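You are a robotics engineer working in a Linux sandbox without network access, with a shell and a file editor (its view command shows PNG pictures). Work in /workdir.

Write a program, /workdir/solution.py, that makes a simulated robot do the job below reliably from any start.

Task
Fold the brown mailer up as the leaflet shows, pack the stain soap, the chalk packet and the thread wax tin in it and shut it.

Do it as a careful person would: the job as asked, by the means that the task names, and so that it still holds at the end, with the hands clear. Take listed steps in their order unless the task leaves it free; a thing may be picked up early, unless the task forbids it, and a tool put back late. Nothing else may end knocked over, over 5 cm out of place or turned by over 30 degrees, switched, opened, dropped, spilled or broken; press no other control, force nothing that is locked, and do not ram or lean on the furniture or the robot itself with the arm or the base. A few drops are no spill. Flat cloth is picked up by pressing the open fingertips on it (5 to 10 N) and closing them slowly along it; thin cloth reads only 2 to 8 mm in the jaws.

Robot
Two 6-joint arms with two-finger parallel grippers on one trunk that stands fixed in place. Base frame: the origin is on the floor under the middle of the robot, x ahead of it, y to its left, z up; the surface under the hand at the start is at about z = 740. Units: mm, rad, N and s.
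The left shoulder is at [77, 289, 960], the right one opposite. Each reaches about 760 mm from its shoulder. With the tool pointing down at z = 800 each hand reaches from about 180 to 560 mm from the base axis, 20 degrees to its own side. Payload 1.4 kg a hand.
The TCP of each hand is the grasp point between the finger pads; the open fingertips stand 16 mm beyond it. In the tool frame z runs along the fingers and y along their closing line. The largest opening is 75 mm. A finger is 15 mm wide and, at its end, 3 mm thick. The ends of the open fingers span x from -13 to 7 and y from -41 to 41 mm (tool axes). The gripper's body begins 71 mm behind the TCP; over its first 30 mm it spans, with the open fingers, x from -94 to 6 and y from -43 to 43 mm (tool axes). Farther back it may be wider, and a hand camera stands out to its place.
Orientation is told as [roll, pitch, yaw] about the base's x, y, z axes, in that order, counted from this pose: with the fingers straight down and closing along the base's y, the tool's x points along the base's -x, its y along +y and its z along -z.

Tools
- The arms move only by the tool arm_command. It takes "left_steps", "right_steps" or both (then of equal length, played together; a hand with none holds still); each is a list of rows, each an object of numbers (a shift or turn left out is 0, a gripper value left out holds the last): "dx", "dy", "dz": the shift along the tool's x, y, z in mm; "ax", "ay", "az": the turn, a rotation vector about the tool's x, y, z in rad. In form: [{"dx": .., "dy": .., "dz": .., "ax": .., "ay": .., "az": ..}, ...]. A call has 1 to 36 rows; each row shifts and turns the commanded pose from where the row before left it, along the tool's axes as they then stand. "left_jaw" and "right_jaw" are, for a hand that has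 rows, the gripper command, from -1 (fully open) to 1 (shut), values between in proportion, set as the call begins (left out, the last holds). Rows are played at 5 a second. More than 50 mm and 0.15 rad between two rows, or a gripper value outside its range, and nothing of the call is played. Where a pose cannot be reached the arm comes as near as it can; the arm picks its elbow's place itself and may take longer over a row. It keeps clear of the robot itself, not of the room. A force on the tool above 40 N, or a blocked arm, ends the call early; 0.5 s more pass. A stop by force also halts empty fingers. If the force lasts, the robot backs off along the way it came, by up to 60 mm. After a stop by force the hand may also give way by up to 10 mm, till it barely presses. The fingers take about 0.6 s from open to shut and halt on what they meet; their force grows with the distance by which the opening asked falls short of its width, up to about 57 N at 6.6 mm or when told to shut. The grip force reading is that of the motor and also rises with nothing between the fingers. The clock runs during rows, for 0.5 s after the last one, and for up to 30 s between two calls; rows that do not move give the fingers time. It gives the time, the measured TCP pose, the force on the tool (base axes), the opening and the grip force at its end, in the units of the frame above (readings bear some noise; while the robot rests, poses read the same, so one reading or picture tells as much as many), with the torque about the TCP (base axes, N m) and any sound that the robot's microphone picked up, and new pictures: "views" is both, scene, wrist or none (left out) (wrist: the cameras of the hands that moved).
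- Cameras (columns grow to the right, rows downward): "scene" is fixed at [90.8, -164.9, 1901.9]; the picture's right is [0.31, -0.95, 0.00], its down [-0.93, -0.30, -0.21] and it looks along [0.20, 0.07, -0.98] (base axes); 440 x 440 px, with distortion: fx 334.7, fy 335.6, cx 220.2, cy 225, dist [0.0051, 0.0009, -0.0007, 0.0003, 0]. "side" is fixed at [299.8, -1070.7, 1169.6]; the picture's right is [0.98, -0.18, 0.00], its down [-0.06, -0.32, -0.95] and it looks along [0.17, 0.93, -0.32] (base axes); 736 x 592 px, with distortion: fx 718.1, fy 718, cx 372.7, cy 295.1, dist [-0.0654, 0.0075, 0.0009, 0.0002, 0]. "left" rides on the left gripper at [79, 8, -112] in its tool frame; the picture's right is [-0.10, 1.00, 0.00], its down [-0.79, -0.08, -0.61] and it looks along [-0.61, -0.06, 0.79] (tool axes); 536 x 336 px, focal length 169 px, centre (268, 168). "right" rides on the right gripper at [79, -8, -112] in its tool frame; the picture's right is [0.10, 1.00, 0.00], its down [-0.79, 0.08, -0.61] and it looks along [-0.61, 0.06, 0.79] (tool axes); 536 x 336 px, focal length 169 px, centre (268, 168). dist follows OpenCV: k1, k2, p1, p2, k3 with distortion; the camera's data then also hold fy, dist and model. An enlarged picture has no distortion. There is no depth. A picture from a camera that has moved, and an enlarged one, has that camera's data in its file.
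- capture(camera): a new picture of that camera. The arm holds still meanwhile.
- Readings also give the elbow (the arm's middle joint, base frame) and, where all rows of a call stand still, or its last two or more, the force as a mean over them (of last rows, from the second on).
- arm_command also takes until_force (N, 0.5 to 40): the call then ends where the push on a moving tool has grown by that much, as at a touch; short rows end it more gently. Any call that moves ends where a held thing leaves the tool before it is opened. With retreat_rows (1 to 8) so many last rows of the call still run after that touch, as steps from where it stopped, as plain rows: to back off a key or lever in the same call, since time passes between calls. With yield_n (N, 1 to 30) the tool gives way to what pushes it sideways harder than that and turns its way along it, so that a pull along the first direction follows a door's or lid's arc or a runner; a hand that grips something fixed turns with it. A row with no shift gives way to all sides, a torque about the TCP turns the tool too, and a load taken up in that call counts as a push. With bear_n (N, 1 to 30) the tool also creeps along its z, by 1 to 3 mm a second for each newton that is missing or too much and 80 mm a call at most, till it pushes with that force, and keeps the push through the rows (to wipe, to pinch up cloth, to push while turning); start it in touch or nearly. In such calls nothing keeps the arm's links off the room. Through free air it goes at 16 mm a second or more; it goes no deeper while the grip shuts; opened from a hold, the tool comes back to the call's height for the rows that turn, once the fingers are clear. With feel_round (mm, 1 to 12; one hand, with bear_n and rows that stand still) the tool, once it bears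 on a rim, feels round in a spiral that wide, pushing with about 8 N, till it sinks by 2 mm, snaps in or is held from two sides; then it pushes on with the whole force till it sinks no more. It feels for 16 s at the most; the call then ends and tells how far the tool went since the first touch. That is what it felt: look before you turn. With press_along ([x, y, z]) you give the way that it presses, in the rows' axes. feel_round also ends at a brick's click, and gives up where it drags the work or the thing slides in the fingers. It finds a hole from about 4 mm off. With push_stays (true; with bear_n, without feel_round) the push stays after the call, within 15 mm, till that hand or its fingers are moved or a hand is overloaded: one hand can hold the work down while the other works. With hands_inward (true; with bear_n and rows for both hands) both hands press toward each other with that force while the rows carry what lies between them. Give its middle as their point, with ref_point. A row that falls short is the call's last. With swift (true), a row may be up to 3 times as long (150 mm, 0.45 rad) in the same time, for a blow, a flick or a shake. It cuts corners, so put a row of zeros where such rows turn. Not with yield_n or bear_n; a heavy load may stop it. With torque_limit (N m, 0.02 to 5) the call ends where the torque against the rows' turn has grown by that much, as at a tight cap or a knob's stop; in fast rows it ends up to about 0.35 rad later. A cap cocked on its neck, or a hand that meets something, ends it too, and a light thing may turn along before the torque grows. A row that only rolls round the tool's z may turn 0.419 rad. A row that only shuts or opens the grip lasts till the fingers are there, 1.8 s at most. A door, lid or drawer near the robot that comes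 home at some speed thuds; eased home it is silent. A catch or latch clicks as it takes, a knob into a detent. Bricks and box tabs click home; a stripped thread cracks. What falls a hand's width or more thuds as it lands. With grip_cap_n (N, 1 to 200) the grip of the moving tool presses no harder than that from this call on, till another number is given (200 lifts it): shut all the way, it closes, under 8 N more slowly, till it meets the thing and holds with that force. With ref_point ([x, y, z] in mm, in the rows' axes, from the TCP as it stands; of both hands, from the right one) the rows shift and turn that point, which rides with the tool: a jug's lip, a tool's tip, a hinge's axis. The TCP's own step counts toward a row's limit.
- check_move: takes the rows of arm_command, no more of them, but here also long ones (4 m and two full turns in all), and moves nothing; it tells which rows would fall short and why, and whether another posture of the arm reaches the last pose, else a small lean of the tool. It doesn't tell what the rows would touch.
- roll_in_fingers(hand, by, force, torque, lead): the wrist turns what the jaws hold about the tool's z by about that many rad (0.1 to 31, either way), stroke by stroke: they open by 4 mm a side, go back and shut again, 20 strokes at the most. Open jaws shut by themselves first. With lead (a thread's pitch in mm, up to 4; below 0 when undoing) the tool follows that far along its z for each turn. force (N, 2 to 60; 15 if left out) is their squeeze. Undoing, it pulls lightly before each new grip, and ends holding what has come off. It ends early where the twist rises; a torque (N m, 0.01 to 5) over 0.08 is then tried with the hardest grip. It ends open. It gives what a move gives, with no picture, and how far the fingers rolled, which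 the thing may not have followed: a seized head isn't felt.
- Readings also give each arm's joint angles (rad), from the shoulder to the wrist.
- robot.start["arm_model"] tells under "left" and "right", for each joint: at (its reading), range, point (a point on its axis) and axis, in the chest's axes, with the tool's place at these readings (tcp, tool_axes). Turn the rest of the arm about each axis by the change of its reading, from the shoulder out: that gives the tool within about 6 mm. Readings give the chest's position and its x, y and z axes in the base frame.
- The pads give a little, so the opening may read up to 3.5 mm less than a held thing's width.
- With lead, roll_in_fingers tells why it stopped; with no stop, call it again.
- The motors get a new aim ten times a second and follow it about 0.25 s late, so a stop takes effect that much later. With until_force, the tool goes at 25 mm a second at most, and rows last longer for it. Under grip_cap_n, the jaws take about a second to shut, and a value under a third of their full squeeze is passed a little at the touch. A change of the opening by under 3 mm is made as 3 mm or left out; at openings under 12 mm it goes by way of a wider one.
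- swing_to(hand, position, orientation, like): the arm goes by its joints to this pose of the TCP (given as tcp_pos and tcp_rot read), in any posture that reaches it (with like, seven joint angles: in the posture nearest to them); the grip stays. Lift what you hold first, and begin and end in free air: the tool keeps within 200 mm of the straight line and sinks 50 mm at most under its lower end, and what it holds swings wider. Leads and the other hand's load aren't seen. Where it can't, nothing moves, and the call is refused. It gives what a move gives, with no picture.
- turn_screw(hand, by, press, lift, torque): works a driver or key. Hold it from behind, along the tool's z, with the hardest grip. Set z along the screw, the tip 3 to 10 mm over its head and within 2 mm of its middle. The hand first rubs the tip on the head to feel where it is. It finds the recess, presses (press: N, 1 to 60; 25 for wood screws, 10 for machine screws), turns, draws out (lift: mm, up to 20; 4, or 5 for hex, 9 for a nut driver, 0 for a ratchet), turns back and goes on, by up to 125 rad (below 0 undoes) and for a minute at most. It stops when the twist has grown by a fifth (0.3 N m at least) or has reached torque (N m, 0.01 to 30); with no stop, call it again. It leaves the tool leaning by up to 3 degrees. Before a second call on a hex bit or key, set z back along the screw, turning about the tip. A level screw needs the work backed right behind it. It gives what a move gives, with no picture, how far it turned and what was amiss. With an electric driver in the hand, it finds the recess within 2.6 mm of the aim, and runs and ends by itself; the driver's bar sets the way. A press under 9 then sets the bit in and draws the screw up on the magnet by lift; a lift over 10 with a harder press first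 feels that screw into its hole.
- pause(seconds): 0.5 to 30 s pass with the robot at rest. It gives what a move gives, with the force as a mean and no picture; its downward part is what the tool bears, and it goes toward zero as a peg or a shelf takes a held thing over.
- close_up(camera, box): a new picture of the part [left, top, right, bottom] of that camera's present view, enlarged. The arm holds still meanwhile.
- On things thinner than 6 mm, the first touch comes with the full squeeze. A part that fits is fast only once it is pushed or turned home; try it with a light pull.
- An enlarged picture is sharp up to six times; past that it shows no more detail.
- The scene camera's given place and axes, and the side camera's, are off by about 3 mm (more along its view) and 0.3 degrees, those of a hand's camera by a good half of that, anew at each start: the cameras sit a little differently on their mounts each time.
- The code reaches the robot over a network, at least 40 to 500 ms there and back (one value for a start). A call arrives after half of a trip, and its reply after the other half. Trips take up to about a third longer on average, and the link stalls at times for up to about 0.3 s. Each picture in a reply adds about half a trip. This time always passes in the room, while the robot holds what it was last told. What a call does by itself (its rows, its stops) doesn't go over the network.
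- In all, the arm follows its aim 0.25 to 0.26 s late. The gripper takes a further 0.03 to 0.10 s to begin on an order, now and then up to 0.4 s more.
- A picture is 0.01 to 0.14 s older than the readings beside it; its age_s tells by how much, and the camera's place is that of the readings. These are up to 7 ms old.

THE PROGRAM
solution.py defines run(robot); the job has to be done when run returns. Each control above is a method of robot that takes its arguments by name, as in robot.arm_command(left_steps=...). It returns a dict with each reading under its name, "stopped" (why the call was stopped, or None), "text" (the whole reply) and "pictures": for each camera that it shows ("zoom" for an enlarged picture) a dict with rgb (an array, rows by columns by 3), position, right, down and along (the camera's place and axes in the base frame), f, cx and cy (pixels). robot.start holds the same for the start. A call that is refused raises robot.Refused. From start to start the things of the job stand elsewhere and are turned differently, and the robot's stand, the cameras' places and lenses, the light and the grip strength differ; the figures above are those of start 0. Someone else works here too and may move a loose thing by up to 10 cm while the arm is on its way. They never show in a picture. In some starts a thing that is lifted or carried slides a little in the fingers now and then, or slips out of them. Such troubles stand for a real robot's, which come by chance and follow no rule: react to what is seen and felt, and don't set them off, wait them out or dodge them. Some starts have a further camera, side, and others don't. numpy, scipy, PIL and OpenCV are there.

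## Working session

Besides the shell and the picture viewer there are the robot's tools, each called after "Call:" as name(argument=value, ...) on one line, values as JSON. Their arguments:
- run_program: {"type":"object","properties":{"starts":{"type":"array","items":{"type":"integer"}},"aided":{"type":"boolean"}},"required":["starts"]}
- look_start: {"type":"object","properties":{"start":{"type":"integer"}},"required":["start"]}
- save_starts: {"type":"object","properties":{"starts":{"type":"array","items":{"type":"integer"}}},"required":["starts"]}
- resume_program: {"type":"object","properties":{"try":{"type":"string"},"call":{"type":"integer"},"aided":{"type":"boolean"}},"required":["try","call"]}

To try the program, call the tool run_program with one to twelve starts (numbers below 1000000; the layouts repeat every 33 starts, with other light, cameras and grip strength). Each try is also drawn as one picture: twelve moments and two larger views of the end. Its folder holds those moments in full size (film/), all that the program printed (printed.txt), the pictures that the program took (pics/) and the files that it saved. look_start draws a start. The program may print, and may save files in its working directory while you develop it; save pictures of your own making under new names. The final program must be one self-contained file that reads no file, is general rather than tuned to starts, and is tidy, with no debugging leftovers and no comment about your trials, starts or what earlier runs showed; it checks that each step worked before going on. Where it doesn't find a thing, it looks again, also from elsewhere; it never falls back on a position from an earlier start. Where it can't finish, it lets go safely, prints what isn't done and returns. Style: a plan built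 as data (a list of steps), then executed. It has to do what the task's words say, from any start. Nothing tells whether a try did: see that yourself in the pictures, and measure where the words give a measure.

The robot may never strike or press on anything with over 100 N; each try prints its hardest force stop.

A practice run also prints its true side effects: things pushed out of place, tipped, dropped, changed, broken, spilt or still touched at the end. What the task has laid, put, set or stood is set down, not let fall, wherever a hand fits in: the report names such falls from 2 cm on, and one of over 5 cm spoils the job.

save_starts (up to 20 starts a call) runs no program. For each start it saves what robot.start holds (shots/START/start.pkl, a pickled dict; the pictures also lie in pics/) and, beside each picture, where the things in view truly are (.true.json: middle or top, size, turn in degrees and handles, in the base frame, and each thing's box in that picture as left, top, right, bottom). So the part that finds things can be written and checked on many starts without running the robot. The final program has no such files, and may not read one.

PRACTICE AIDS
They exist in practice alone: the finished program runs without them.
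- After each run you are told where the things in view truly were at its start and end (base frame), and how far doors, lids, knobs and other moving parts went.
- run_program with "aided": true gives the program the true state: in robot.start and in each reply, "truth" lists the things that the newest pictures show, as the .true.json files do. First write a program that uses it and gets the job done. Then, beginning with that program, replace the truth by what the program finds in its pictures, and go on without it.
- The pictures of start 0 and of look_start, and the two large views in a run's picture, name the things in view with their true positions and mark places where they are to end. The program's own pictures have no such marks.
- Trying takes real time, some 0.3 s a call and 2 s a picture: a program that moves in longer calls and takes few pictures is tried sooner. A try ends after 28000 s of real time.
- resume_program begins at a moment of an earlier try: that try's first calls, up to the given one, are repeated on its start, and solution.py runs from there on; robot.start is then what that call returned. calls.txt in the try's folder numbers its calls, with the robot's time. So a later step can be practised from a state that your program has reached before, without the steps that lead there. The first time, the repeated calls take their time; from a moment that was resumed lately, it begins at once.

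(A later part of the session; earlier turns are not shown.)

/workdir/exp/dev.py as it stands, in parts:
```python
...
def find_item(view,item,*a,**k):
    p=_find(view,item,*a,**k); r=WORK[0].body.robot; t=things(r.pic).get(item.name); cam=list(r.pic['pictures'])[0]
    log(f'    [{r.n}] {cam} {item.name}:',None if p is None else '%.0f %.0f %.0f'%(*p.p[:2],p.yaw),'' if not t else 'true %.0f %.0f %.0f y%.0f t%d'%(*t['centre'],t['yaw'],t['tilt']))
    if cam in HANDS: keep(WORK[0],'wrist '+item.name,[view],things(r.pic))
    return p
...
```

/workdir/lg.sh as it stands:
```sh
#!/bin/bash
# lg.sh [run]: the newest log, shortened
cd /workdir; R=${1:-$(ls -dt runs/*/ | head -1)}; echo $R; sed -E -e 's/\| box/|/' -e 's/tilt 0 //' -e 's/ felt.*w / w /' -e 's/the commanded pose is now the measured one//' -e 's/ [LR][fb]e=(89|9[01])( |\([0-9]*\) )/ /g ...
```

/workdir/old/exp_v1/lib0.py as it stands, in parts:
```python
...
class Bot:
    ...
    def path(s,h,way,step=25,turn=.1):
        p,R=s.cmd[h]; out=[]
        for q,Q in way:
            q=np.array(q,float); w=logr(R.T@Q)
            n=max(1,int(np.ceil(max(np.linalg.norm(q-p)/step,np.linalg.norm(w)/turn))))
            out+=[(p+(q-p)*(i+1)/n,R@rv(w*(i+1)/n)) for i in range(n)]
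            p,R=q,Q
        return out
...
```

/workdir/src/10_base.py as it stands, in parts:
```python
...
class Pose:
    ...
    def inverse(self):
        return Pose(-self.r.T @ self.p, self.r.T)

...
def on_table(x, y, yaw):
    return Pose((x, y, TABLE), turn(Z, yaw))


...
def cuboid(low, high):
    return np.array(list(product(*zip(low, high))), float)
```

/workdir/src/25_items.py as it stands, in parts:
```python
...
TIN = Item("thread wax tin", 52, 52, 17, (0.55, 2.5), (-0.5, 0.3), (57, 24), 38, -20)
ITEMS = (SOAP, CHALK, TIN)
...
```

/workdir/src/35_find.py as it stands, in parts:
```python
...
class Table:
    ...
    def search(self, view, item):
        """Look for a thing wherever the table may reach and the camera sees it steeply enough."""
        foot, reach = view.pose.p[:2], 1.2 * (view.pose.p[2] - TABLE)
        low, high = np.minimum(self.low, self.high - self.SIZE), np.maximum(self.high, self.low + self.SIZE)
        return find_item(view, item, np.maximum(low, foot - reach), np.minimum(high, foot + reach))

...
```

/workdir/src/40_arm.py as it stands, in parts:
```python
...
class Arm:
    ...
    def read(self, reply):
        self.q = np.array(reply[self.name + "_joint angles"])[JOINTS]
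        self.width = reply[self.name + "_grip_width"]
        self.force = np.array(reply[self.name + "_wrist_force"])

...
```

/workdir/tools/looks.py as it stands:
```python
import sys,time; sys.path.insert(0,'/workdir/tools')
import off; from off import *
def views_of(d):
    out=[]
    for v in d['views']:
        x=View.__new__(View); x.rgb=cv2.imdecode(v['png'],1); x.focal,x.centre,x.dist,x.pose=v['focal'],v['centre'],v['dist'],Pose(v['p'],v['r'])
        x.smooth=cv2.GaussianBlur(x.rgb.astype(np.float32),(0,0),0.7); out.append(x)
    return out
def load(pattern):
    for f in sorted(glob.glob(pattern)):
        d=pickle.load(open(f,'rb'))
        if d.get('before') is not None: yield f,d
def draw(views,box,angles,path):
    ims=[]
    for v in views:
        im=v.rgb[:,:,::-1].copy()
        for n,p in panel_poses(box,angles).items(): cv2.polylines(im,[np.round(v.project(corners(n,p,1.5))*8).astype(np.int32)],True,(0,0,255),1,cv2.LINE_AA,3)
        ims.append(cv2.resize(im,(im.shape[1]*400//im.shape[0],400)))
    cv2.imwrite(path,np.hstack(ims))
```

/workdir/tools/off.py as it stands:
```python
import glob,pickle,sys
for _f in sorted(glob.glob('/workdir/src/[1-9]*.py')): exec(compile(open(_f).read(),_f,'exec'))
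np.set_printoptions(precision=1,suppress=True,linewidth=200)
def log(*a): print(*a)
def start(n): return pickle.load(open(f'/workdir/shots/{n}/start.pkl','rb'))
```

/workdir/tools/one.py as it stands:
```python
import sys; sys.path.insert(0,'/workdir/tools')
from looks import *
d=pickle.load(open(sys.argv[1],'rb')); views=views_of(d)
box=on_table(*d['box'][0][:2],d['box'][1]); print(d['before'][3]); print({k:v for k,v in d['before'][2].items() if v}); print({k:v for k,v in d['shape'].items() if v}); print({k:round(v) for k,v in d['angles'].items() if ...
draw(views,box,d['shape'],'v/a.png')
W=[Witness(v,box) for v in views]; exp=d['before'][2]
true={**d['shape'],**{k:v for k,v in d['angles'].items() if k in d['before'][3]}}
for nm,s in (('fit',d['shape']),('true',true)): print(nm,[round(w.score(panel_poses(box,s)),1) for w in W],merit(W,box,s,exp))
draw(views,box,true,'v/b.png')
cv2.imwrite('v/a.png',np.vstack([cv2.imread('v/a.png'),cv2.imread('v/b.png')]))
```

```bash
cd /workdir; for s in 69 82 85 100; do NOITEM=1 N=400 ./lg.sh runs/126_start$s | awk '/roll_side_r|shut_lid/{f=1} f' | (if [ $s = 69 ]; then cat; else awk '/shut_lid/{f=1} f'; fi) | grep -v "^    \[" | head -70; echo ------; done
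```

```text
INJECT abort 46 in roll_side_r
   note 481 ['heard: click, click']
[482] TROUBLE in roll_side_r : <run_path>.Failed: INJECTED @ ['action:2114', 'roll_side:1717', 'move:851', 'drive:821', 'play2:2105']
     l tip [-78.6 -68.7 110.1] miss [ 3.8 -2.1 -0.6] read [-1.3  0.8  2.7] w 43.7
     r tip [98.1 17.8 19.7] miss [-1.9  1.1  3.3] read [-0.3  1.9 -5.3] w 9.5
[484] trouble: front=88 back=88 Lfe=92 Lbe=92 | 390 8 -89 err -8.5 -8.0 -1.3
[496] roll_side_r: front=88 back=90 Lfe=92 Lbe=92 | 387 2 -87 err -5.0 -6.9 0.2
[616] TROUBLE in roll_side_r : <run_path>.Failed: the right side wall's tabs have not clicked home @ ['action:2114', 'roll_side:1729']
     l tip [-55.7 -60.1  44.4] miss [2.4 3.7 0.5] read [  3.6  -0.6 -17.3] w 2.3
     r tip [171.3  17.2 107.3] miss [ 0.1  2.2 -1.5] read [ 1.6 -0.5  2.3] w 59.7
[618] trouble: front=87 back=91(87) Lfe=92 Lbe=90(95) | 391 8 -86 tilt 1 err -9.0 -12.9 -0.8
[630] roll_side_r: front=88 back=92 Lfe=92 Lbe=90(94) | 390 8 -86 err -4.3 -7.3 0.5
[749] TROUBLE in roll_side_r : <run_path>.Failed: the right side wall's tabs have not clicked home @ ['action:2114', 'roll_side:1729']
     l tip [-59.7 -62.4  40.2] miss [-1.7  1.3 -3.7] read [  2.4   1.9 -11.5] w 2.3
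     r tip [169.3  17.5 106.4] miss [-1.9  2.5 -2.4] read [1.1 1.  3.7] w 59.7
[751] trouble: front=87 back=92(87) Lfe=92 Lbe=89(94) | 393 14 -84 err -7.3 -13.3 -1.5
[763] roll_side_r: front=88 back=92 Lfe=92 | 394 12 -84 err -4.5 -7.7 0.3
[882] TROUBLE in roll_side_r : <run_path>.Failed: the right side wall's tabs have not clicked home @ ['action:2114', 'roll_side:1729']
     l tip [-58.7 -58.3  42.2] miss [-0.7  5.4 -1.7] read [  1.8   0.8 -13.4] w 2.3
     r tip [171.5  18.1 105.9] miss [ 0.2  3.1 -2.9] read [1.1 0.1 2.6] w 59.7
[884] trouble: front=87 back=91(87) Lfe=92 Lbe=93(87) | 401 20 -82 tilt 1 err -11.5 -15.7 -1.7
[896] roll_side_r: front=88 back=90 Lfe=92 Lbe=93 | 400 19 -82 err -4.6 -7.0 -0.1
[1015] TROUBLE in roll_side_r : <run_path>.Failed: the right side wall's tabs have not clicked home @ ['action:2114', 'roll_side:1729']
     l tip [-58.5 -61.7  42.6] miss [-0.5  2.1 -1.3] read [  4.4   3.  -14.5] w 2.3
     r tip [171.   16.5 105.8] miss [-0.3  1.6 -3. ] read [1.5 0.3 3.7] w 59.7
[1017] trouble: front=87 back=91(87) Lfe=92 Lbe=90(94) | 402 27 -81 err -6.6 -15.0 -1.1
[1029] roll_side_r: front=88 back=92 Lfe=92 | 402 27 -81 err -4.7 -7.7 0.4
[1047] roll_side_r: front=88 back=92 Lfe=92 | 390 9 -90 err -4.8 -6.6 0.6
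[1166] TROUBLE in roll_side_r : <run_path>.Failed: the right side wall's tabs have not clicked home @ ['action:2114', 'roll_side:1729']
     l tip [-57.3 -62.1  42.8] miss [ 0.7  1.6 -1.2] read [  2.7   1.4 -14.6] w 2.3
     r tip [170.2  16.5 106.7] miss [-1.   1.5 -2.1] read [1.3 0.9 2.7] w 59.7
[1168] trouble: front=87 back=91(87) Lfe=92 Lbe=85(90) | 392 17 -88 err -6.8 -14.6 -1.4
GAVE UP at roll_side_r
------
INJECT abort 13 in shut_lid_r
[634] TROUBLE in shut_lid_r : <run_path>.Failed: INJECTED @ ['action:2114', 'shut_lid:1828', 'fold_tuck:1810', 'move:851', 'drive:821', 'play2:2105']
     l tip [-96.2   0.3  74.1] miss [4.3 0.3 2.1] read [  2.3   1.7 -20.1] w 0.0
     r tip [ 41.8  73.  189.4] miss [-3.2  0.2  1.4] read [-0.6  0.9 -3.6] w 2.1
[636] trouble: front=90 back=85(90) lid=-13(4) Lwing=90 Rwing=90 tuck=98(0) | 382 1 -88 err -3.3 -3.7 0.0
[646] shut_lid_r: front=90 Lwing=90 Rwing=90 tuck=51(-5) | 382 1 -88 err -2.1 -4.5 0.4
[696] shut_lid_r: front=90 back=90 Lwing=90 Rwing=90 | 382 -1 -88 err -1.5 -4.1 0.5
[696] TROUBLE in shut_lid_r : <run_path>.Failed: the lid stands at 80 degrees @ []
     l tip [-257.   -90.   301.4] miss [ 2.2 -0.5  1.4] read [-1.4  0.8  2.4] w 74.5
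     r tip [ 239.5 -110.1  300.1] miss [-0.9  0.8  0.1] read [2.6 1.7 3.8] w 74.5
[698] trouble: front=90 back=90 Lwing=90 Rwing=90 | 382 -1 -88 err -1.5 -4.1 0.5
[701] shut_lid_r: front=90 back=90 Lwing=90 Rwing=90 | 382 -1 -88 err -1.5 -4.1 0.5
[721] shut_lid_r: front=90 back=90 Lwing=90 Rwing=90 | 383 -2 -88 err -2.1 -3.5 0.6
[721] TROUBLE in shut_lid_r : <run_path>.Failed: the lid stands at 80 degrees @ []
     l tip [-258.4  -89.1  300. ] miss [1.3 0.2 0. ] read [-1.5  0.1  3.5] w 75.0
     r tip [ 236.6 -106.6  299.2] miss [-3.2  5.1 -0.8] read [2.2 0.6 3.6] w 74.5
[723] trouble: front=90 back=90 Lwing=90 Rwing=90 | 383 -2 -88 err -2.1 -3.5 0.6
[726] shut_lid_r: front=90 back=90 Lwing=90 Rwing=90 | 383 -2 -88 err -2.4 -3.4 0.4
[746] shut_lid_r: front=90 back=90 Lwing=90 Rwing=90 | 383 -2 -88 err -2.3 -4.0 0.4
[746] TROUBLE in shut_lid_r : <run_path>.Failed: the lid stands at 80 degrees @ []
     l tip [-259.6  -89.9  300.7] miss [ 0.4 -0.   0.7] read [-1.3  0.9  3.5] w 74.5
     r tip [ 236.4 -107.9  299.3] miss [-3.2  2.9 -0.7] read [1.9 1.1 3.7] w 74.5
[748] trouble: front=90 back=90 Lwing=90 Rwing=90 | 383 -2 -88 err -2.3 -4.0 0.4
[751] shut_lid_r: front=90 back=90 Lwing=90 Rwing=90 | 383 -2 -88 err -2.0 -3.9 0.6
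[771] shut_lid_r: front=90 back=90 Lwing=90 Rwing=90 | 383 -3 -88 err -1.9 -3.5 0.6
[771] TROUBLE in shut_lid_r : <run_path>.Failed: the lid stands at 80 degrees @ []
     l tip [-259.6  -88.2  301.8] miss [1.4 1.  1.8] read [-1.9 -0.   2.8] w 75.0
     r tip [ 234.9 -109.4  299.8] miss [-3.6  2.9 -0.2] read [2.8 2.1 4.5] w 74.5
[773] trouble: front=90 back=90 Lwing=90 Rwing=90 | 383 -3 -88 err -1.9 -3.5 0.6
[776] shut_lid_r: front=90 back=90 Lwing=90 Rwing=90 | 383 -3 -88 err -1.8 -3.6 0.6
[796] shut_lid_r: front=90 back=92 Lwing=89 Rwing=90 | 383 -3 -88 err -2.1 -4.4 0.5
END calls 796
------
INJECT abort 22 in shut_lid_r
[704] TROUBLE in shut_lid_r : <run_path>.Failed: INJECTED @ ['action:2114', 'shut_lid:1852', 'follow:857', 'move:851', 'drive:821', 'play2:2105']
     l tip [-95.8  -1.6  76.9] miss [ 4.7 -1.6  4.9] read [  4.7   0.4 -21.4] w 0.0
     r tip [  2.3  44.1 214.9] miss [ 2.3 -0.6 -4.3] read [ 4.1 -4.3 -4.1] w 60.0
[706] trouble: front=90 back=90 lid=5 Lwing=91 Rwing=91 tuck=69(42) | 362 -8 -91 err 14.5 10.8 0.3
[713] shut_lid_r: front=90 Lwing=91 Rwing=91 tuck=49(26) | 362 -10 -91 err 14.8 9.0 0.3
[763] shut_lid_r: front=90 back=90 Lwing=91 Rwing=90 | 362 -12 -91 err 14.4 9.2 0.4
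END calls 763
------
INJECT abort 13 in shut_lid_r
[780] TROUBLE in shut_lid_r : <run_path>.Failed: INJECTED @ ['action:2114', 'shut_lid:1828', 'fold_tuck:1810', 'move:851', 'drive:821', 'play2:2105']
     l tip [-95.9   1.8  75.4] miss [4.6 1.8 3.4] read [  2.5  -0.1 -18.6] w 0.0
     r tip [ 42.3  71.3 191.4] miss [-2.7 -1.5  3.4] read [-0.9  0.7 -4. ] w 2.1
[782] trouble: front=90 back=85(90) lid=-11(3) Lwing=90 Rwing=90 tuck=96(0) | 363 -6 -91 err 0.3 10.0 -0.9
[792] shut_lid_r: front=90 Lwing=90 Rwing=72(92) tuck=49(0) | 366 -12 -91 err 2.3 9.2 -0.1
   note 834 ["right hand out of reach, approached as far as the arm can: row 2 (row 2: the arm would meet the robot's body; short by 6.0 mm and 0.017 rad)"]
[834] TROUBLE in shut_lid_r : <run_path>.Failed: the right hand has come to the end of its reach @ ['action:2114', 'shut_lid:1861', 'move:851', 'drive:821', 'play2:2102', 'play:2083', 'play:
     l tip [-90.2  -5.2  75.3] miss [10.3 -5.2  3.3] read [  1.1   1.  -18.2] w 0.0
     r tip [ -3.8  -9.5 102.9] miss [ 1.6 10.5  9.5] read [ -4.5  -6.2 -30.1] w 67.6
[836] trouble: front=90 back=91 lid=21(-0) Lwing=90 Rwing=71(92) tuck=97(42) | 330 -15 -108 err 38.3 12.2 16.9
[846] shut_lid_r: front=90 back=92 lid=7 Lwing=90 Rwing=72(92) tuck=68 | 336 -29 -101 err 1.4 8.8 -0.5
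[864] shut_lid_r: front=90 Lwing=90 Rwing=72(92) tuck=67 | 366 -15 -92 err 2.3 8.8 0.1
   note 896 ["right hand out of reach, approached as far as the arm can: row 2 (row 2: the arm would meet the robot's body; short by 4.0 mm and 0.017 rad)"]
[896] TROUBLE in shut_lid_r : <run_path>.Failed: the right hand has come to the end of its reach @ ['action:2114', 'shut_lid:1861', 'move:851', 'drive:821', 'play2:2102', 'play:2083', 'play:
     l tip [-91.4  -3.7  75.8] miss [ 9.1 -3.7  3.8] read [  2.4   0.4 -18.7] w 0.0
     r tip [ -4.7  -9.1 103.1] miss [ 1.4 10.6  9.6] read [ -7.6  -5.9 -28.4] w 67.3
[898] trouble: front=90 back=91 lid=21(6) Lwing=90 Rwing=70(92) tuck=97(68) | 330 -18 -109 err 38.3 11.8 17.1
[908] shut_lid_r: front=90 back=90 lid=7 Lwing=90 Rwing=72(92) tuck=75 | 339 -31 -102 err 1.7 9.1 0.3
[926] shut_lid_r: front=90 Lwing=90 Rwing=72(92) tuck=70(76) | 366 -14 -92 err 2.3 9.3 0.2
[967] shut_lid_r: front=90 back=90 lid=7 Lwing=90 Rwing=72(92) tuck=70 | 279 -56 -84 err 2.2 9.3 0.4
[967] TROUBLE in shut_lid_r : <run_path>.Failed: the lid stands at 6 degrees @ []
     l tip [-292.5   33.5  305.1] miss [2.5 1.6 5.1] read [-1.2 -1.1 -2.6] w 75.0
     r tip [197.1 -29.8 296. ] miss [-4.8 -5.9 -4. ] read [2.2 1.  3.1] w 74.6
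[969] trouble: front=90 back=90 lid=7 Lwing=90 Rwing=72(92) tuck=70 | 279 -56 -84 err 2.2 9.3 0.4
[972] shut_lid_r: front=90 back=90 lid=7 Lwing=90 Rwing=72(92) tuck=70 | 279 -56 -84 err 1.6 9.3 0.2
[979] TROUBLE in shut_lid_r : <run_path>.Failed: the front wall is not between the fingers @ ['place_square:1569', 'shift_mailer:1549', 'pinch:1074']
     l tip [-43.3 -57.8  30.4] miss [ 1.7 -2.3 -9.1] read [ 1.1  0.1 -2.7] w 0.0
     r tip [ 456.7 -152.5  228.5] miss [-3.  -1.2 -1.5] read [2.7 0.6 1.8] w 74.6
[981] trouble: front=91 back=90 lid=9 Lwing=90 tuck=88(72) | 325 -119 -91 err -44.4 72.3 7.2
[989] shut_lid_r: front=91 back=90 lid=8 Lwing=90 Rwing=72(92) tuck=70 | 348 -77 -102 err 2.9 9.1 0.2
[1007] shut_lid_r: front=90 Lwing=90 Rwing=72(92) tuck=70 | 368 -17 -92 err 2.6 8.7 -0.1
[1048] shut_lid_r: front=90 back=90 lid=7 Lwing=90 Rwing=72(92) tuck=71 | 286 -47 -88 err 2.4 8.8 0.5
[1048] TROUBLE in shut_lid_r : <run_path>.Failed: the lid stands at 6 degrees @ []
     l tip [-287.9    2.8  299.8] miss [ 0.4 -1.2 -0.1] read [-1.4 -1.1 -1.4] w 75.0
     r tip [206.2 -22.3 296.5] miss [-5.  -4.9 -3.5] read [ 2.2 -0.4  2.6] w 75.0
[1050] trouble: front=90 back=90 lid=7 Lwing=90 Rwing=72(92) tuck=71 | 286 -47 -88 err 2.4 8.8 0.5
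GAVE UP at shut_lid_r
------
```

```bash
cd /workdir; N=400 W=260 ./lg.sh runs/126_start85 | awk '/pack_soap/{f=1} f' | sed -E 's/front=.*\| [0-9]+ -?[0-9]+ -?[0-9]+//' | head -50
cat > tools/margins.py <<'EOF'
import sys; sys.path.insert(0,'/workdir/tools')
from off import *
import re
rows=[]
for d in sorted(glob.glob('/workdir/runs/1[12][0-9]_*')):
    if not any(k in d for k in ('118_','120_','122_','124_','126_')+tuple(sys.argv[1:])): continue
    last=None
    for l in open(d+'/log.txt'):
        if re.match(r'\[\d+\] pack_tin:',l) and 'soap(' in l and 'tin(' in l and 'packet(' in l: last=l
    if not last: continue
    out=[]
    for it in ITEMS:
        m=re.search(it.name.split()[-1]+r'\((-?\d+) (-?\d+) (-?\d+) y(-?\d+) t(\d+)',last); x,y,z,yaw,t=map(int,m.groups())
        c,s=abs(np.cos(np.radians(yaw))),abs(np.sin(np.radians(yaw)))
        hx,hy=(26,26) if it is TIN else (it.length/2*c+it.width/2*s,it.length/2*s+it.width/2*c)
        out+=[x,y,abs(x)+hx,y-hy,t]
    rows.append(out); print(d[14:].ljust(12),' | '.join('%4d %4d side %3d front %3d t%2d'%tuple(out[i:i+5]) for i in (0,5,10)))
R=np.array(rows); print(R.mean(0)); print(R.std(0))
EOF
python3 tools/margins.py
```

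```text
[515] pack_soap:  err 15.3 9.0 0.4 soap(-52 0 12 y91 t0)
    [517] left chalk packet: 447 430 159 true 430 423 748 y159 t0
    [540] left chalk packet: 367 2 90 true 350 -8 751 y179 t0
[545] pack_packet:  err 15.3 9.0 0.4 soap(-56 1 12 y88 t0) packet(1 -21 11 y-90 t0)
INJECT abort 16 in pack_tin
    [547] right thread wax tin: 285 -379 93 true 271 -393 748 y34 t0
[562] TROUBLE in pack_tin : <run_path>.Failed: INJECTED @ ['action:2114', 'pack:1417', 'follow:857', 'move:851', 'drive:821', 'play2:2105']
     l tip [-246.8 -107.8  303.1] miss [0.1 1.  3.1] read [-1.1 -0.   2. ] w 75.0
     r tip [53.7 24.3 44.8] miss [0.7 0.3 0.3] read [ 1.1 -0.3 -2. ] w 50.4
[564] trouble:  err 15.3 9.0 0.4 soap(-56 1 12 y88 t0) packet(1 -21 11 y-90 t0) tin(54 28 47 y-154 t21)
[572] pack_tin:  err 15.1 9.2 0.4 soap(-57 1 12 y88 t0) packet(13 -27 11 y-76 t0) tin(56 33 11 y-158 t0)
    [573] scene thread wax tin: 418 -57 90 true 404 -64 751 y111 t0
[612] fold_wing_r:  err 14.8 9.8 0.2 soap(-57 1 12 y87 t0) packet(13 -26 11 y-76 t0) tin(56 33 11 y-158 t0)
INJECT abort 20 in fold_wing_l
[632] TROUBLE in fold_wing_l : <run_path>.Failed: INJECTED @ ['action:2114', 'fold_wing:1768', 'follow:857', 'move:851', 'drive:821', 'play2:2105']
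     l tip [-94.6  39.7 143.7] miss [1.7 1.2 6. ] read [ 3.4 -1.3 -0.6] w 54.8
     r tip [ 47.7  49.2 170.6] miss [ 2.7 -0.8 -8.8] read [-0.3 -3.1 -6.1] w 2.0
[634] trouble:  err 17.8 9.8 0.2 soap(-56 2 12 y87 t0) packet(13 -26 11 y-76 t0) tin(57 33 11 y-158 t0)
[646] fold_wing_l:  err 14.7 8.9 -0.4 soap(-56 2 12 y87 t0) packet(13 -26 11 y-77 t0) tin(57 33 11 y-158 t0)
[682] fold_wing_l:  err 15.5 9.8 0.3 soap(-57 1 12 y88 t0) packet(13 -26 11 y-76 t0) tin(55 34 11 y-157 t0)
INJECT abort 22 in shut_lid_r
[704] TROUBLE in shut_lid_r : <run_path>.Failed: INJECTED @ ['action:2114', 'shut_lid:1852', 'follow:857', 'move:851', 'drive:821', 'play2:2105']
     l tip [-95.8  -1.6  76.9] miss [ 4.7 -1.6  4.9] read [  4.7   0.4 -21.4] w 0.0
     r tip [  2.3  44.1 214.9] miss [ 2.3 -0.6 -4.3] read [ 4.1 -4.3 -4.1] w 60.0
[706] trouble:  err 14.5 10.8 0.3 soap(-57 1 12 y88 t0) packet(13 -26 11 y-76 t0) tin(55 34 11 y-157 t0)
[713] shut_lid_r:  err 14.8 9.0 0.3 soap(-56 0 12 y88 t0) packet(14 -27 11 y-76 t0) tin(56 33 11 y-157 t0)
[763] shut_lid_r:  err 14.4 9.2 0.4 soap(-57 1 12 y88 t0) packet(13 -26 11 y-76 t0) tin(56 34 11 y-157 t0)
END calls 763
118_start0    -57    2 side  82 front -35 t 0 |   -1  -21 side  26 front -49 t 0 |   54   26 side  80 front   0 t 0
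118_start10   -58    3 side  82 front -33 t 0 |   -3  -20 side  28 front -48 t 0 |   57   29 side  83 front   3 t 0
118_start12   -57    4 side  81 front -33 t 0 |    0  -19 side  25 front -47 t 0 |   54   24 side  80 front  -2 t 0
118_start13   -58    5 side  83 front -32 t 0 |    2  -25 side  30 front -50 t 0 |   56   31 side  82 front   5 t 0
118_start14   -58    8 side  83 front -29 t 0 |    2  -19 side  30 front -44 t 0 |   54   28 side  80 front   2 t 0
118_start15   -57    6 side  83 front -31 t 0 |    2  -22 side  30 front -47 t 0 |   58   30 side  84 front   4 t 0
118_start16   -55    3 side  78 front -33 t 0 |    2  -17 side  27 front -45 t 0 |   55   32 side  81 front   6 t 0
118_start17   -58    2 side  81 front -34 t 0 |    1  -21 side  26 front -49 t 0 |   54   32 side  80 front   6 t 0
118_start18   -59    2 side  83 front -34 t 0 |    1  -20 side  29 front -45 t 0 |   56   30 side  82 front   4 t 0
118_start19   -59    9 side  83 front -27 t 0 |    0  -20 side  25 front -48 t 0 |   54   32 side  80 front   6 t 0
118_start5    -57    3 side  81 front -33 t 0 |   -2  -24 side  28 front -53 t 0 |   54   28 side  80 front   2 t 0
118_start9    -58    2 side  81 front -34 t 0 |    0  -20 side  25 front -48 t 0 |   55   31 side  81 front   5 t 0
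120_start33   -57    3 side  80 front -33 t 0 |    0  -20 side  25 front -48 t 0 |   57   28 side  83 front   2 t 0
120_start35   -57    4 side  82 front -33 t 0 |    2  -20 side  30 front -45 t 0 |   53   25 side  79 front  -1 t 0
120_start36   -57    0 side  80 front -36 t 0 |    2  -19 side  27 front -47 t 0 |   53   26 side  79 front   0 t 0
120_start37   -55    8 side  79 front -28 t 0 |    2  -23 side  27 front -51 t 0 |   53   31 side  79 front   5 t 0
120_start39   -58    1 side  82 front -36 t 0 |    1  -22 side  29 front -47 t 0 |   56   31 side  82 front   5 t 0
120_start40   -58   -1 side  82 front -37 t 0 |    3  -23 side  31 front -48 t 0 |   56   24 side  82 front  -2 t180
120_start41   -59    3 side  85 front -34 t 0 |    0  -19 side  28 front -44 t 0 |   56   31 side  82 front   5 t 0
120_start43   -57    5 side  82 front -32 t 0 |   -2  -16 side  27 front -44 t 0 |   55   33 side  81 front   7 t 0
120_start44   -59    4 side  83 front -32 t 0 |    1  -21 side  29 front -46 t 0 |   57   33 side  83 front   7 t 0
120_start45   -56    8 side  79 front -28 t 0 |    1  -17 side  26 front -45 t 0 |   52   31 side  78 front   5 t 0
120_start46   -59    0 side  85 front -38 t 0 |    1  -23 side  29 front -48 t 0 |   56   29 side  82 front   3 t 0
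122_start34   -56    3 side  80 front -33 t 0 |    2  -18 side  27 front -46 t 0 |   52   31 side  78 front   5 t 0
122_start38   -56    3 side  79 front -33 t 0 |    2  -18 side  27 front -46 t 0 |   56   34 side  82 front   8 t 0
122_start42   -56    3 side  79 front -33 t 0 |    2  -19 side  27 front -47 t 0 |   53   31 side  79 front   5 t 0
122_start47   -56    7 side  80 front -30 t 0 |    2  -18 side  30 front -43 t 0 |   56   29 side  82 front   3 t 0
122_start48   -58    0 side  83 front -37 t 0 |    1  -23 side  29 front -48 t 0 |   58   23 side  84 front  -3 t 0
122_start49   -56    4 side  80 front -32 t 0 |    1  -17 side  26 front -45 t 0 |   54   35 side  80 front   9 t 0
122_start50   -58    6 side  82 front -30 t 0 |   -2  -24 side  27 front -52 t 0 |   53   29 side  79 front   3 t 0
122_start51   -57   10 side  81 front -27 t 0 |    2  -19 side  30 front -44 t 0 |   52   28 side  78 front   2 t 0
122_start52   -56    7 side  80 front -29 t 0 |   -1  -20 side  26 front -48 t 0 |   55   32 side  81 front   6 t 0
122_start67   -56    2 side  79 front -34 t 0 |    3  -19 side  28 front -47 t 0 |   54   26 side  80 front   0 t 0
122_start7    -56    1 side  79 front -35 t 0 |    2  -23 side  27 front -51 t 0 |   56   29 side  82 front   3 t 0
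122_start76   -57    2 side  80 front -34 t 0 |    0  -20 side  25 front -48 t 0 |   55   30 side  81 front   4 t 0
124_start66   -58    2 side  81 front -34 t 0 |    0  -19 side  25 front -47 t 0 |   55   29 side  81 front   3 t 0
124_start68   -60   -2 side  85 front -39 t 0 |    0  -21 side  28 front -46 t 0 |   53   18 side  79 front  -8 t 0
124_start70   -55    4 side  79 front -32 t 0 |    1  -15 side  26 front -43 t 0 |   54   29 side  80 front   3 t 0
124_start71   -57    5 side  81 front -31 t 0 |   -1  -22 side  27 front -51 t 0 |   55   32 side  81 front   6 t 0
124_start72   -60    3 side  84 front -34 t 0 |    0  -16 side  28 front -41 t 0 |   50   -1 side  76 front -27 t23
124_start73   -59    2 side  82 front -34 t 0 |    1  -19 side  26 front -47 t 0 |   52   35 side  78 front   9 t 0
124_start74   -58    0 side  82 front -37 t 0 |    2  -20 side  30 front -45 t 0 |   54   26 side  80 front   0 t 0
124_start75   -56    3 side  79 front -33 t 0 |   -3  -16 side  30 front -46 t 0 |   61   28 side  87 front   2 t 0
124_start77   -59    5 side  83 front -31 t 0 |    1  -19 side  29 front -44 t 0 |   53   29 side  79 front   3 t 0
124_start79   -59    1 side  84 front -36 t 0 |    1  -21 side  29 front -46 t 0 |   55   28 side  81 front   2 t 0
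126_start100  -58    1 side  82 front -36 t 0 |    0  -19 side  25 front -47 t 0 |   53   29 side  79 front   3 t 0
126_start106  -55    0 side  78 front -36 t 0 |    2  -17 side  27 front -45 t 0 |   54   30 side  80 front   4 t 0
126_start78   -58   -3 side  82 front -40 t 0 |   -2  -23 side  27 front -51 t 0 |   54   18 side  80 front  -8 t 0
126_start79   -58    6 side  83 front -31 t 0 |    2  -20 side  30 front -45 t 0 |   53   27 side  79 front   1 t 0
126_start80   -53   -2 side  76 front -38 t 0 |   -5  -24 side  33 front -49 t21 |   55   26 side  81 front   0 t 0
126_start81   -60   -1 side  84 front -37 t 0 |    1  -21 side  29 front -46 t 0 |   55   21 side  81 front  -5 t 0
126_start82   -66    3 side  92 front -35 t 0 |  -14  -27 side  42 front -57 t 0 |   65   21 side  91 front  -5 t 0
126_start83   -57   -2 side  80 front -38 t 0 |    1  -22 side  26 front -50 t 0 |   54   29 side  80 front   3 t 0
126_start84   -57    3 side  80 front -33 t 0 |    0  -20 side  25 front -48 t 0 |   51   31 side  77 front   5 t 0
126_start85   -57    1 side  81 front -35 t 0 |   13  -27 side  44 front -60 t 0 |   56   33 side  82 front   7 t 0
126_start99   -57    0 side  80 front -36 t 0 |    0  -23 side  25 front -51 t 0 |   53   28 side  79 front   2 t 0
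[-57.5   2.9  81.9 -34.    0.    0.5 -20.4  28.4 -47.7   0.4  54.7  28.2  80.7   2.2   3.6]
[ 1.8  2.9  2.4  2.9  0.   3.   2.6  3.4  3.3  2.8  2.3  5.4  2.3  5.4 24. ]
```

```bash
cd /workdir; cat > tools/inbox.py <<'EOF'
import sys; sys.path.insert(0,'/workdir/tools')
from looks import *
rows={}
for run in sorted(glob.glob('/workdir/runs/12[0246]_*')):
    L=[(f,d) for f,d in load(run+'/look_*.pkl') if d['tag']=='pack_tin' and 'brown mailer' in d['truth']]
    if not L: continue
    f,d=L[-1]; views=views_of(d); box=on_table(*d['box'][0][:2],d['box'][1]); m=d['truth']['brown mailer']; tb=on_table(*m['centre'][:2],m['yaw'])
    out=''
    for it in ITEMS:
        t=d['truth'].get(it.name)
        if not t: continue
        def front(pose,b):
            p=b.inverse()*pose
            return p.p[1]-26 if it is TIN else p(cuboid((-it.length/2,-it.width/2,0),(it.length/2,it.width/2,0)))[:,1].min()
        tf=front(on_table(*t['centre'][:2],t['yaw']),tb); out+=' | %4.0f:'%tf
        for i,v in enumerate(views[:1]):
            p=find_item(v,it,box.p[:2]-130,box.p[:2]+130,30)
            out+=' None' if p is None else ' %4.0f'%(front(p,box)-tf)
            if p is not None: rows.setdefault((it.name,i),[]).append(front(p,box)-tf)
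    print(run[14:].ljust(13),len(views),out)
for k,v in rows.items(): print(k,len(v),np.mean(v).round(1),np.std(v).round(1))
EOF
python3 tools/inbox.py; python3 tools/one.py runs/126_start82/look_0696.pkl; cp v/a.png v/c.png; python3 tools/one.py runs/126_start85/look_0763.pkl; python3 -c "
import cv2,numpy as np
cv2.imwrite('v/a.png',np.vstack([cv2.imread('v/c.png')[:400],cv2.imread('v/a.png')[:400]]))"
```

```text
120_start33   1  |  -33:    1 |  -48:   -1 |    2:    0
120_start35   1  |  -34:    1 |  -45:    1 |   -1:    3
120_start36   1  |  -36:   -0 |  -47:   -2 |   -0:    1
120_start37   1  |  -29:    1 |  -51:    6 |    5:    0
120_start39   1  |  -36:   -0 |  -47: None |    5:    0
120_start40   1  |  -38:    1 |  -48:    0 |   -2:    2
120_start41   3  |  -35:   -0 |  -44: None |    5:    1
120_start43   3  |  -33:   -1 |  -44:   -0 |    7:   -0
120_start44   1  |  -33:    0 |  -46: None |    7:    0
120_start45   1  |  -29:    0 |  -45:    5 |    5:   -0
120_start46   3  |  -38:    0 |  -49:    0 |    3:    1
122_start34   1  |  -34:    3 |  -46:    5 |    5:   -1
122_start38   3  |  -33:   -0 |  -46:   -1 |    8:   -1
122_start42   1  |  -33:    0 |  -47: None |    5:   -0
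122_start47   3  |  -30:    2 |  -43:    1 |    3:    0
122_start48   1  |  -37:   -1 |  -49:   -0 |   -3:    2
122_start49   3  |  -33:    1 |  -46:    5 |    9:   -1
122_start50   1  |  -31:   -2 |  -52:   -1 |    3:   -0
122_start51   1  |  -27:    0 |  -44:   -0 |    2:   -0
122_start52   1  |  -30:   -1 |  -49:   -0 |    6:   -0
122_start67   3  |  -34:    1 |  -47: None |    0:    1
122_start7    1  |  -35:    1 |  -51:    1 |    3:    1
122_start76   1  |  -34:    0 |  -48:    0 |    4:    1
124_start66   1  |  -34:   -1 |  -47:    0 |    3:    1
124_start68   3  |  -40:    0 |  -46:   -0 |   -8:    1
124_start70   1  |  -33:    0 |  -43:   -0 |    3:    0
124_start71   3  |  -32:    0 |  -52:    8 |    6:   -1
124_start72   1  |  -34:   -1 |  -41:   -3 |  -27:    1
124_start73   3  |  -34:   -0 |  -47:    3 |    9:   -2
124_start74   3  |  -37:    1 |  -45:   -0 |   -0:    1
124_start75   1  |  -33:   -0 |  -46: None |    2:    0
124_start77   1  |  -32:    1 |  -44:   -0 |    3:    2
124_start79   3  |  -36: None |  -46:   -1 |    2: None
126_start100  3  |  -36:   -2 |  -47:   13 |    3:   -1
126_start106  3  |  -36:    0 |  -45:   -0 |    4:    1
126_start78   1  |  -40:   -0 |  -51:    6 |   -8:    1
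126_start79   1  |  -31: None |  -45:   -1 |    1: None
126_start80   1  |  -38:    2 |  -50:    6 |    0:    1
126_start81   3  |  -38:    0 |  -46: None |   -5:    1
126_start82   1  |  -35:    1 |  -58:    2 |   -5:   -0
126_start83   1  |  -38:   -0 |  -50:    3 |    3:   -1
126_start84   1  |  -33:    2 |  -48:   18 |    5:   -1
126_start85   1  |  -36:   -1 |  -60:    6 |    7:   -0
126_start99   1  |  -36:    1 |  -52:    1 |    2:    2
('stain soap', 0) 42 0.2 0.9
('chalk packet', 0) 37 2.1 4.2
('thread wax tin', 0) 42 0.3 1.0
('lid', 'tuck')
{'front': 90, 'back': 90, 'lid': 90, 'tuck': 90, 'left front ear': 90, 'left back ear': 90, 'left wing': np.float64(91.0), 'left outer': 90, 'left top': 90, 'left inner': 90, 'right front ear': 90, 'right back ear': 90, 'right wing': np.float64(90.0), 'right outer': 90, 'right top': 90, 'right inner': 90}
{'front': 90, 'back': 90, 'lid': np.float64(80.0), 'tuck': np.float64(114.0), 'left front ear': 90, 'left back ear': 90, 'left wing': np.float64(91.0), 'left outer': 90, 'left top': 90, 'left inner': 90, 'right front ear': 90, 'right back ear': 90, 'right wing': np.float64(90.0), 'right outer': 90, 'right top': 90, 'right inner': 90}
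{'right top': 88, 'left top': 90, 'right wing': 90, 'left wing': 90, 'right front ear': 90, 'left front ear': 90, 'right outer': 90, 'right inner': 91, 'left outer': 90, 'left inner': 89, 'right back ear': 90, 'back': 90, 'front': 90}
fit [np.float64(303.3), np.float64(343.9), np.float64(360.9)] 1005.283400959459
true [np.float64(303.3), np.float64(343.9), np.float64(360.9)] 1005.283400959459
('lid', 'tuck')
{'front': 90, 'back': 90, 'lid': 90, 'tuck': 90, 'left front ear': 90, 'left back ear': 90, 'left wing': np.float64(91.0), 'left outer': 90, 'left top': 90, 'left inner': 90, 'right front ear': 90, 'right back ear': 90, 'right wing': np.float64(92.0), 'right outer': 90, 'right top': 90, 'right inner': 90}
{'front': 90, 'back': 90, 'lid': np.float64(86.0), 'tuck': np.float64(88.0), 'left front ear': 90, 'left back ear': 90, 'left wing': np.float64(91.0), 'left outer': 90, 'left top': 90, 'left inner': 90, 'right front ear': 90, 'right back ear': 90, 'right wing': np.float64(92.0), 'right outer': 90, 'right top': 90, 'right inner': 90}
{'right top': 88, 'left top': 90, 'right wing': 90, 'left wing': 91, 'left front ear': 90, 'right front ear': 90, 'right outer': 90, 'left outer': 90, 'right inner': 91, 'left inner': 89, 'right back ear': 90, 'back': 90, 'front': 90}
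fit [np.float64(349.8), np.float64(356.0), np.float64(360.7)] 1065.960266418901
true [np.float64(349.8), np.float64(356.0), np.float64(360.7)] 1065.960266418901
```

View /workdir/v/a.png

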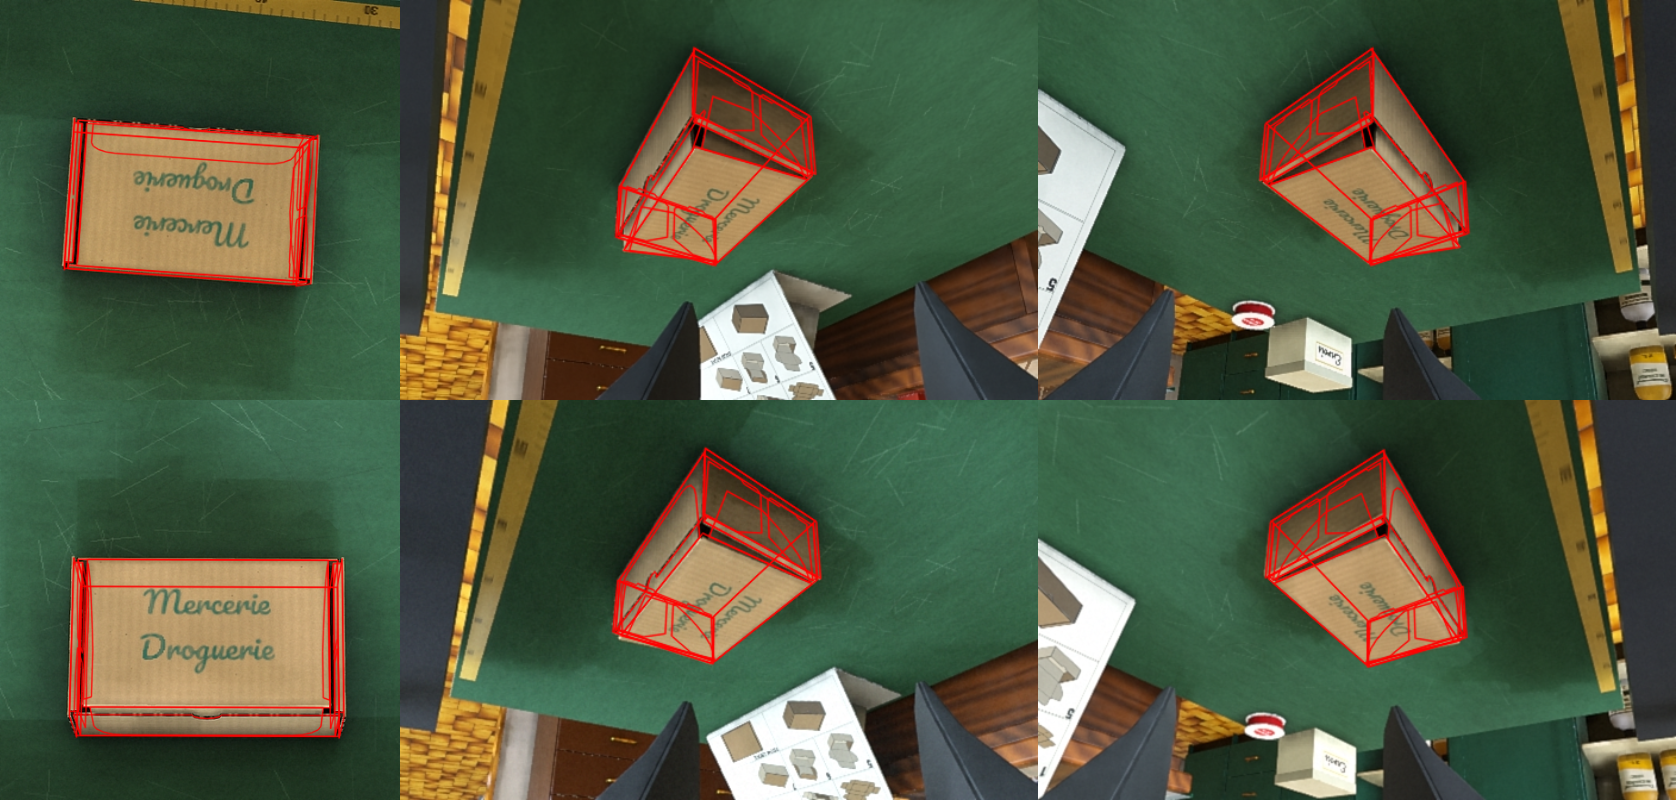

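```bash
cd /workdir; python3 - <<'EOF'
s=open('tools/inbox.py').read()
s=s.replace("d['tag']=='pack_tin' and","d['tag'] in ('fold_wing_r',) and len(d['views'])==3 and").replace("views[:1]","views")
open('tools/inbox2.py','w').write(s)
EOF
python3 tools/inbox2.py
```

```text
120_start33   3  |  -33:    0 None    4 |  -48:    1    1    8 |    2:   -3    2 None
120_start35   3  |  -34:    1 None    6 |  -46:    0    1    4 |   -1:    2    2 None
120_start36   3  |  -35:   -0 None    1 |  -47:   -0    4    7 |   -0:    1    2 None
120_start37   3  |  -29:    2 None    3 |  -51:    8    7    7 |    6:   -1    0 None
120_start39   3  |  -36:    1 None    3 |  -47:   -0    0    1 |    6:   -0    1 None
120_start40   3  |  -39:    1 None    3 |  -49:   -0    1    1 |   -1:    0    1 None
120_start41   3  |  -35:    1 None    3 |  -45: None    2    0 |    6:   -0    4 None
120_start43   3  |  -33:   -0 None    3 |  -44:    0    3    7 |    8:   -1    5 None
120_start44   3  |  -32:    1 None    1 |  -45: None    1    1 |    8:   -1    3 None
120_start45   3  |  -28:    0 None    4 |  -46:    6   -0    6 |    5:    0    1 None
120_start46   3  |  -39:    2 None    2 |  -48:    0    0    1 |    4:   -0    3 None
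122_start38   3  |  -34:    2 None    2 |  -46:   -0    6    6 |    7:   -0   -0 None
122_start42   3  |  -33:    1 None    3 |  -47: None    9    8 |    5:   -0    5 None
122_start47   3  |  -30:    2 None    3 |  -43:    1    1    3 |    3:    1    3 None
122_start48   3  |  -38:    1 None    3 |  -48:   -0   -0    0 |   -2:    2    1 None
122_start49   3  |  -32:    1 None    4 |  -45:   -0    6    8 |    8:   -1    1 None
122_start50   3  |  -31:    1 None    7 |  -52:    2    5 None |    1:    1    2 None
122_start51   3  |  -27:    1 None    7 |  -43:   -0    1    4 |    3:    1    3 None
122_start52   3  |  -31:    1 None    4 |  -47:    6    7    7 |    7:   -0    2 None
122_start67   3  |  -34:    2 None    2 |  -46: None    0    6 |    1:    1    3 None
122_start7    3  |  -35:    2 None    4 |  -52:    1    7   10 |    2:    2    1 None
122_start76   3  |  -33:    0 None    1 |  -48:    0    7    9 |    5:   -1    3 None
124_start66   3  |  -34:    1 None   -0 |  -46:   -1   -2    3 |    4:    1    1 None
124_start68   3  |  -41:    1 None    1 |  -47:   -0   -0    1 |   -9:    2    3 None
124_start70   3  |  -33:    2 None    2 |  -43:   -0    5    6 |    4:   -0    1 None
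124_start71   3  |  -31:   -0 None   -0 |  -52:    8    8    6 |    6:   -1    2 None
124_start72   3  |  -34:   -0 None    3 |  -41:   -2    0   -1 |  -27:    2    4    9
124_start73   3  |  -34:    0 None    5 |  -48:    6    7    9 |    8:   -1    4 None
124_start74   3  |  -36:    0 None    3 |  -44:   -1    1    3 |    0:    1    2 None
124_start75   3  |  -33:    0 None    2 |  -46: None    3   11 |    2:    1    1 None
124_start77   3  |  -32:    0 None    1 |  -44:   -0    2    1 |    4:    1    2 None
124_start79   3  |  -37: None None    1 |  -48:    0    1   -2 |    2: None    1 None
126_start100  3  |  -38:    2 None    2 |  -49:   18    8    9 |    1:    1    3 None
126_start106  3  |  -36:    1 None    4 |  -45:   -0    8    8 |    4: None    2 None
126_start78   3  |  -39:    0 None    3 |  -50:    6    5    7 |   -7:    1    0 None
126_start79   3  |  -31: None None    1 |  -44:   -1    2   -3 |    1: None    2 None
126_start80   3  |  -38:    1 None    4 |  -49:    5    4   11 |    0:    0    3 None
126_start81   3  |  -37:   -0 None    3 |  -45: None    1    1 |   -5:    1    2 None
126_start82   3  |  -35:    0 None    1 |  -57:    1    8    9 |   -6:    2    2 None
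126_start83   3  |  -38:   11 None   13 |  -52: None   19 None |    3:   13   15 None
126_start84   3  |  -33:    3 None    4 |  -48:   27    7    7 |    4:   -0    5 None
126_start85   3  |  -36:    1 None    2 |  -59:    3   14 None |    7:   -0    1 None
126_start99   3  |  -35:   -0 None    3 |  -51:   -1    7 None |    3:    1    3 None
('stain soap', 0) 41 1.1 1.8
('stain soap', 2) 43 3.0 2.2
('chalk packet', 0) 36 2.5 5.6
('chalk packet', 1) 43 4.1 4.1
('chalk packet', 2) 39 4.9 3.7
('thread wax tin', 0) 40 0.6 2.2
('thread wax tin', 1) 43 2.5 2.3
('thread wax tin', 2) 1 8.8 0.0
```

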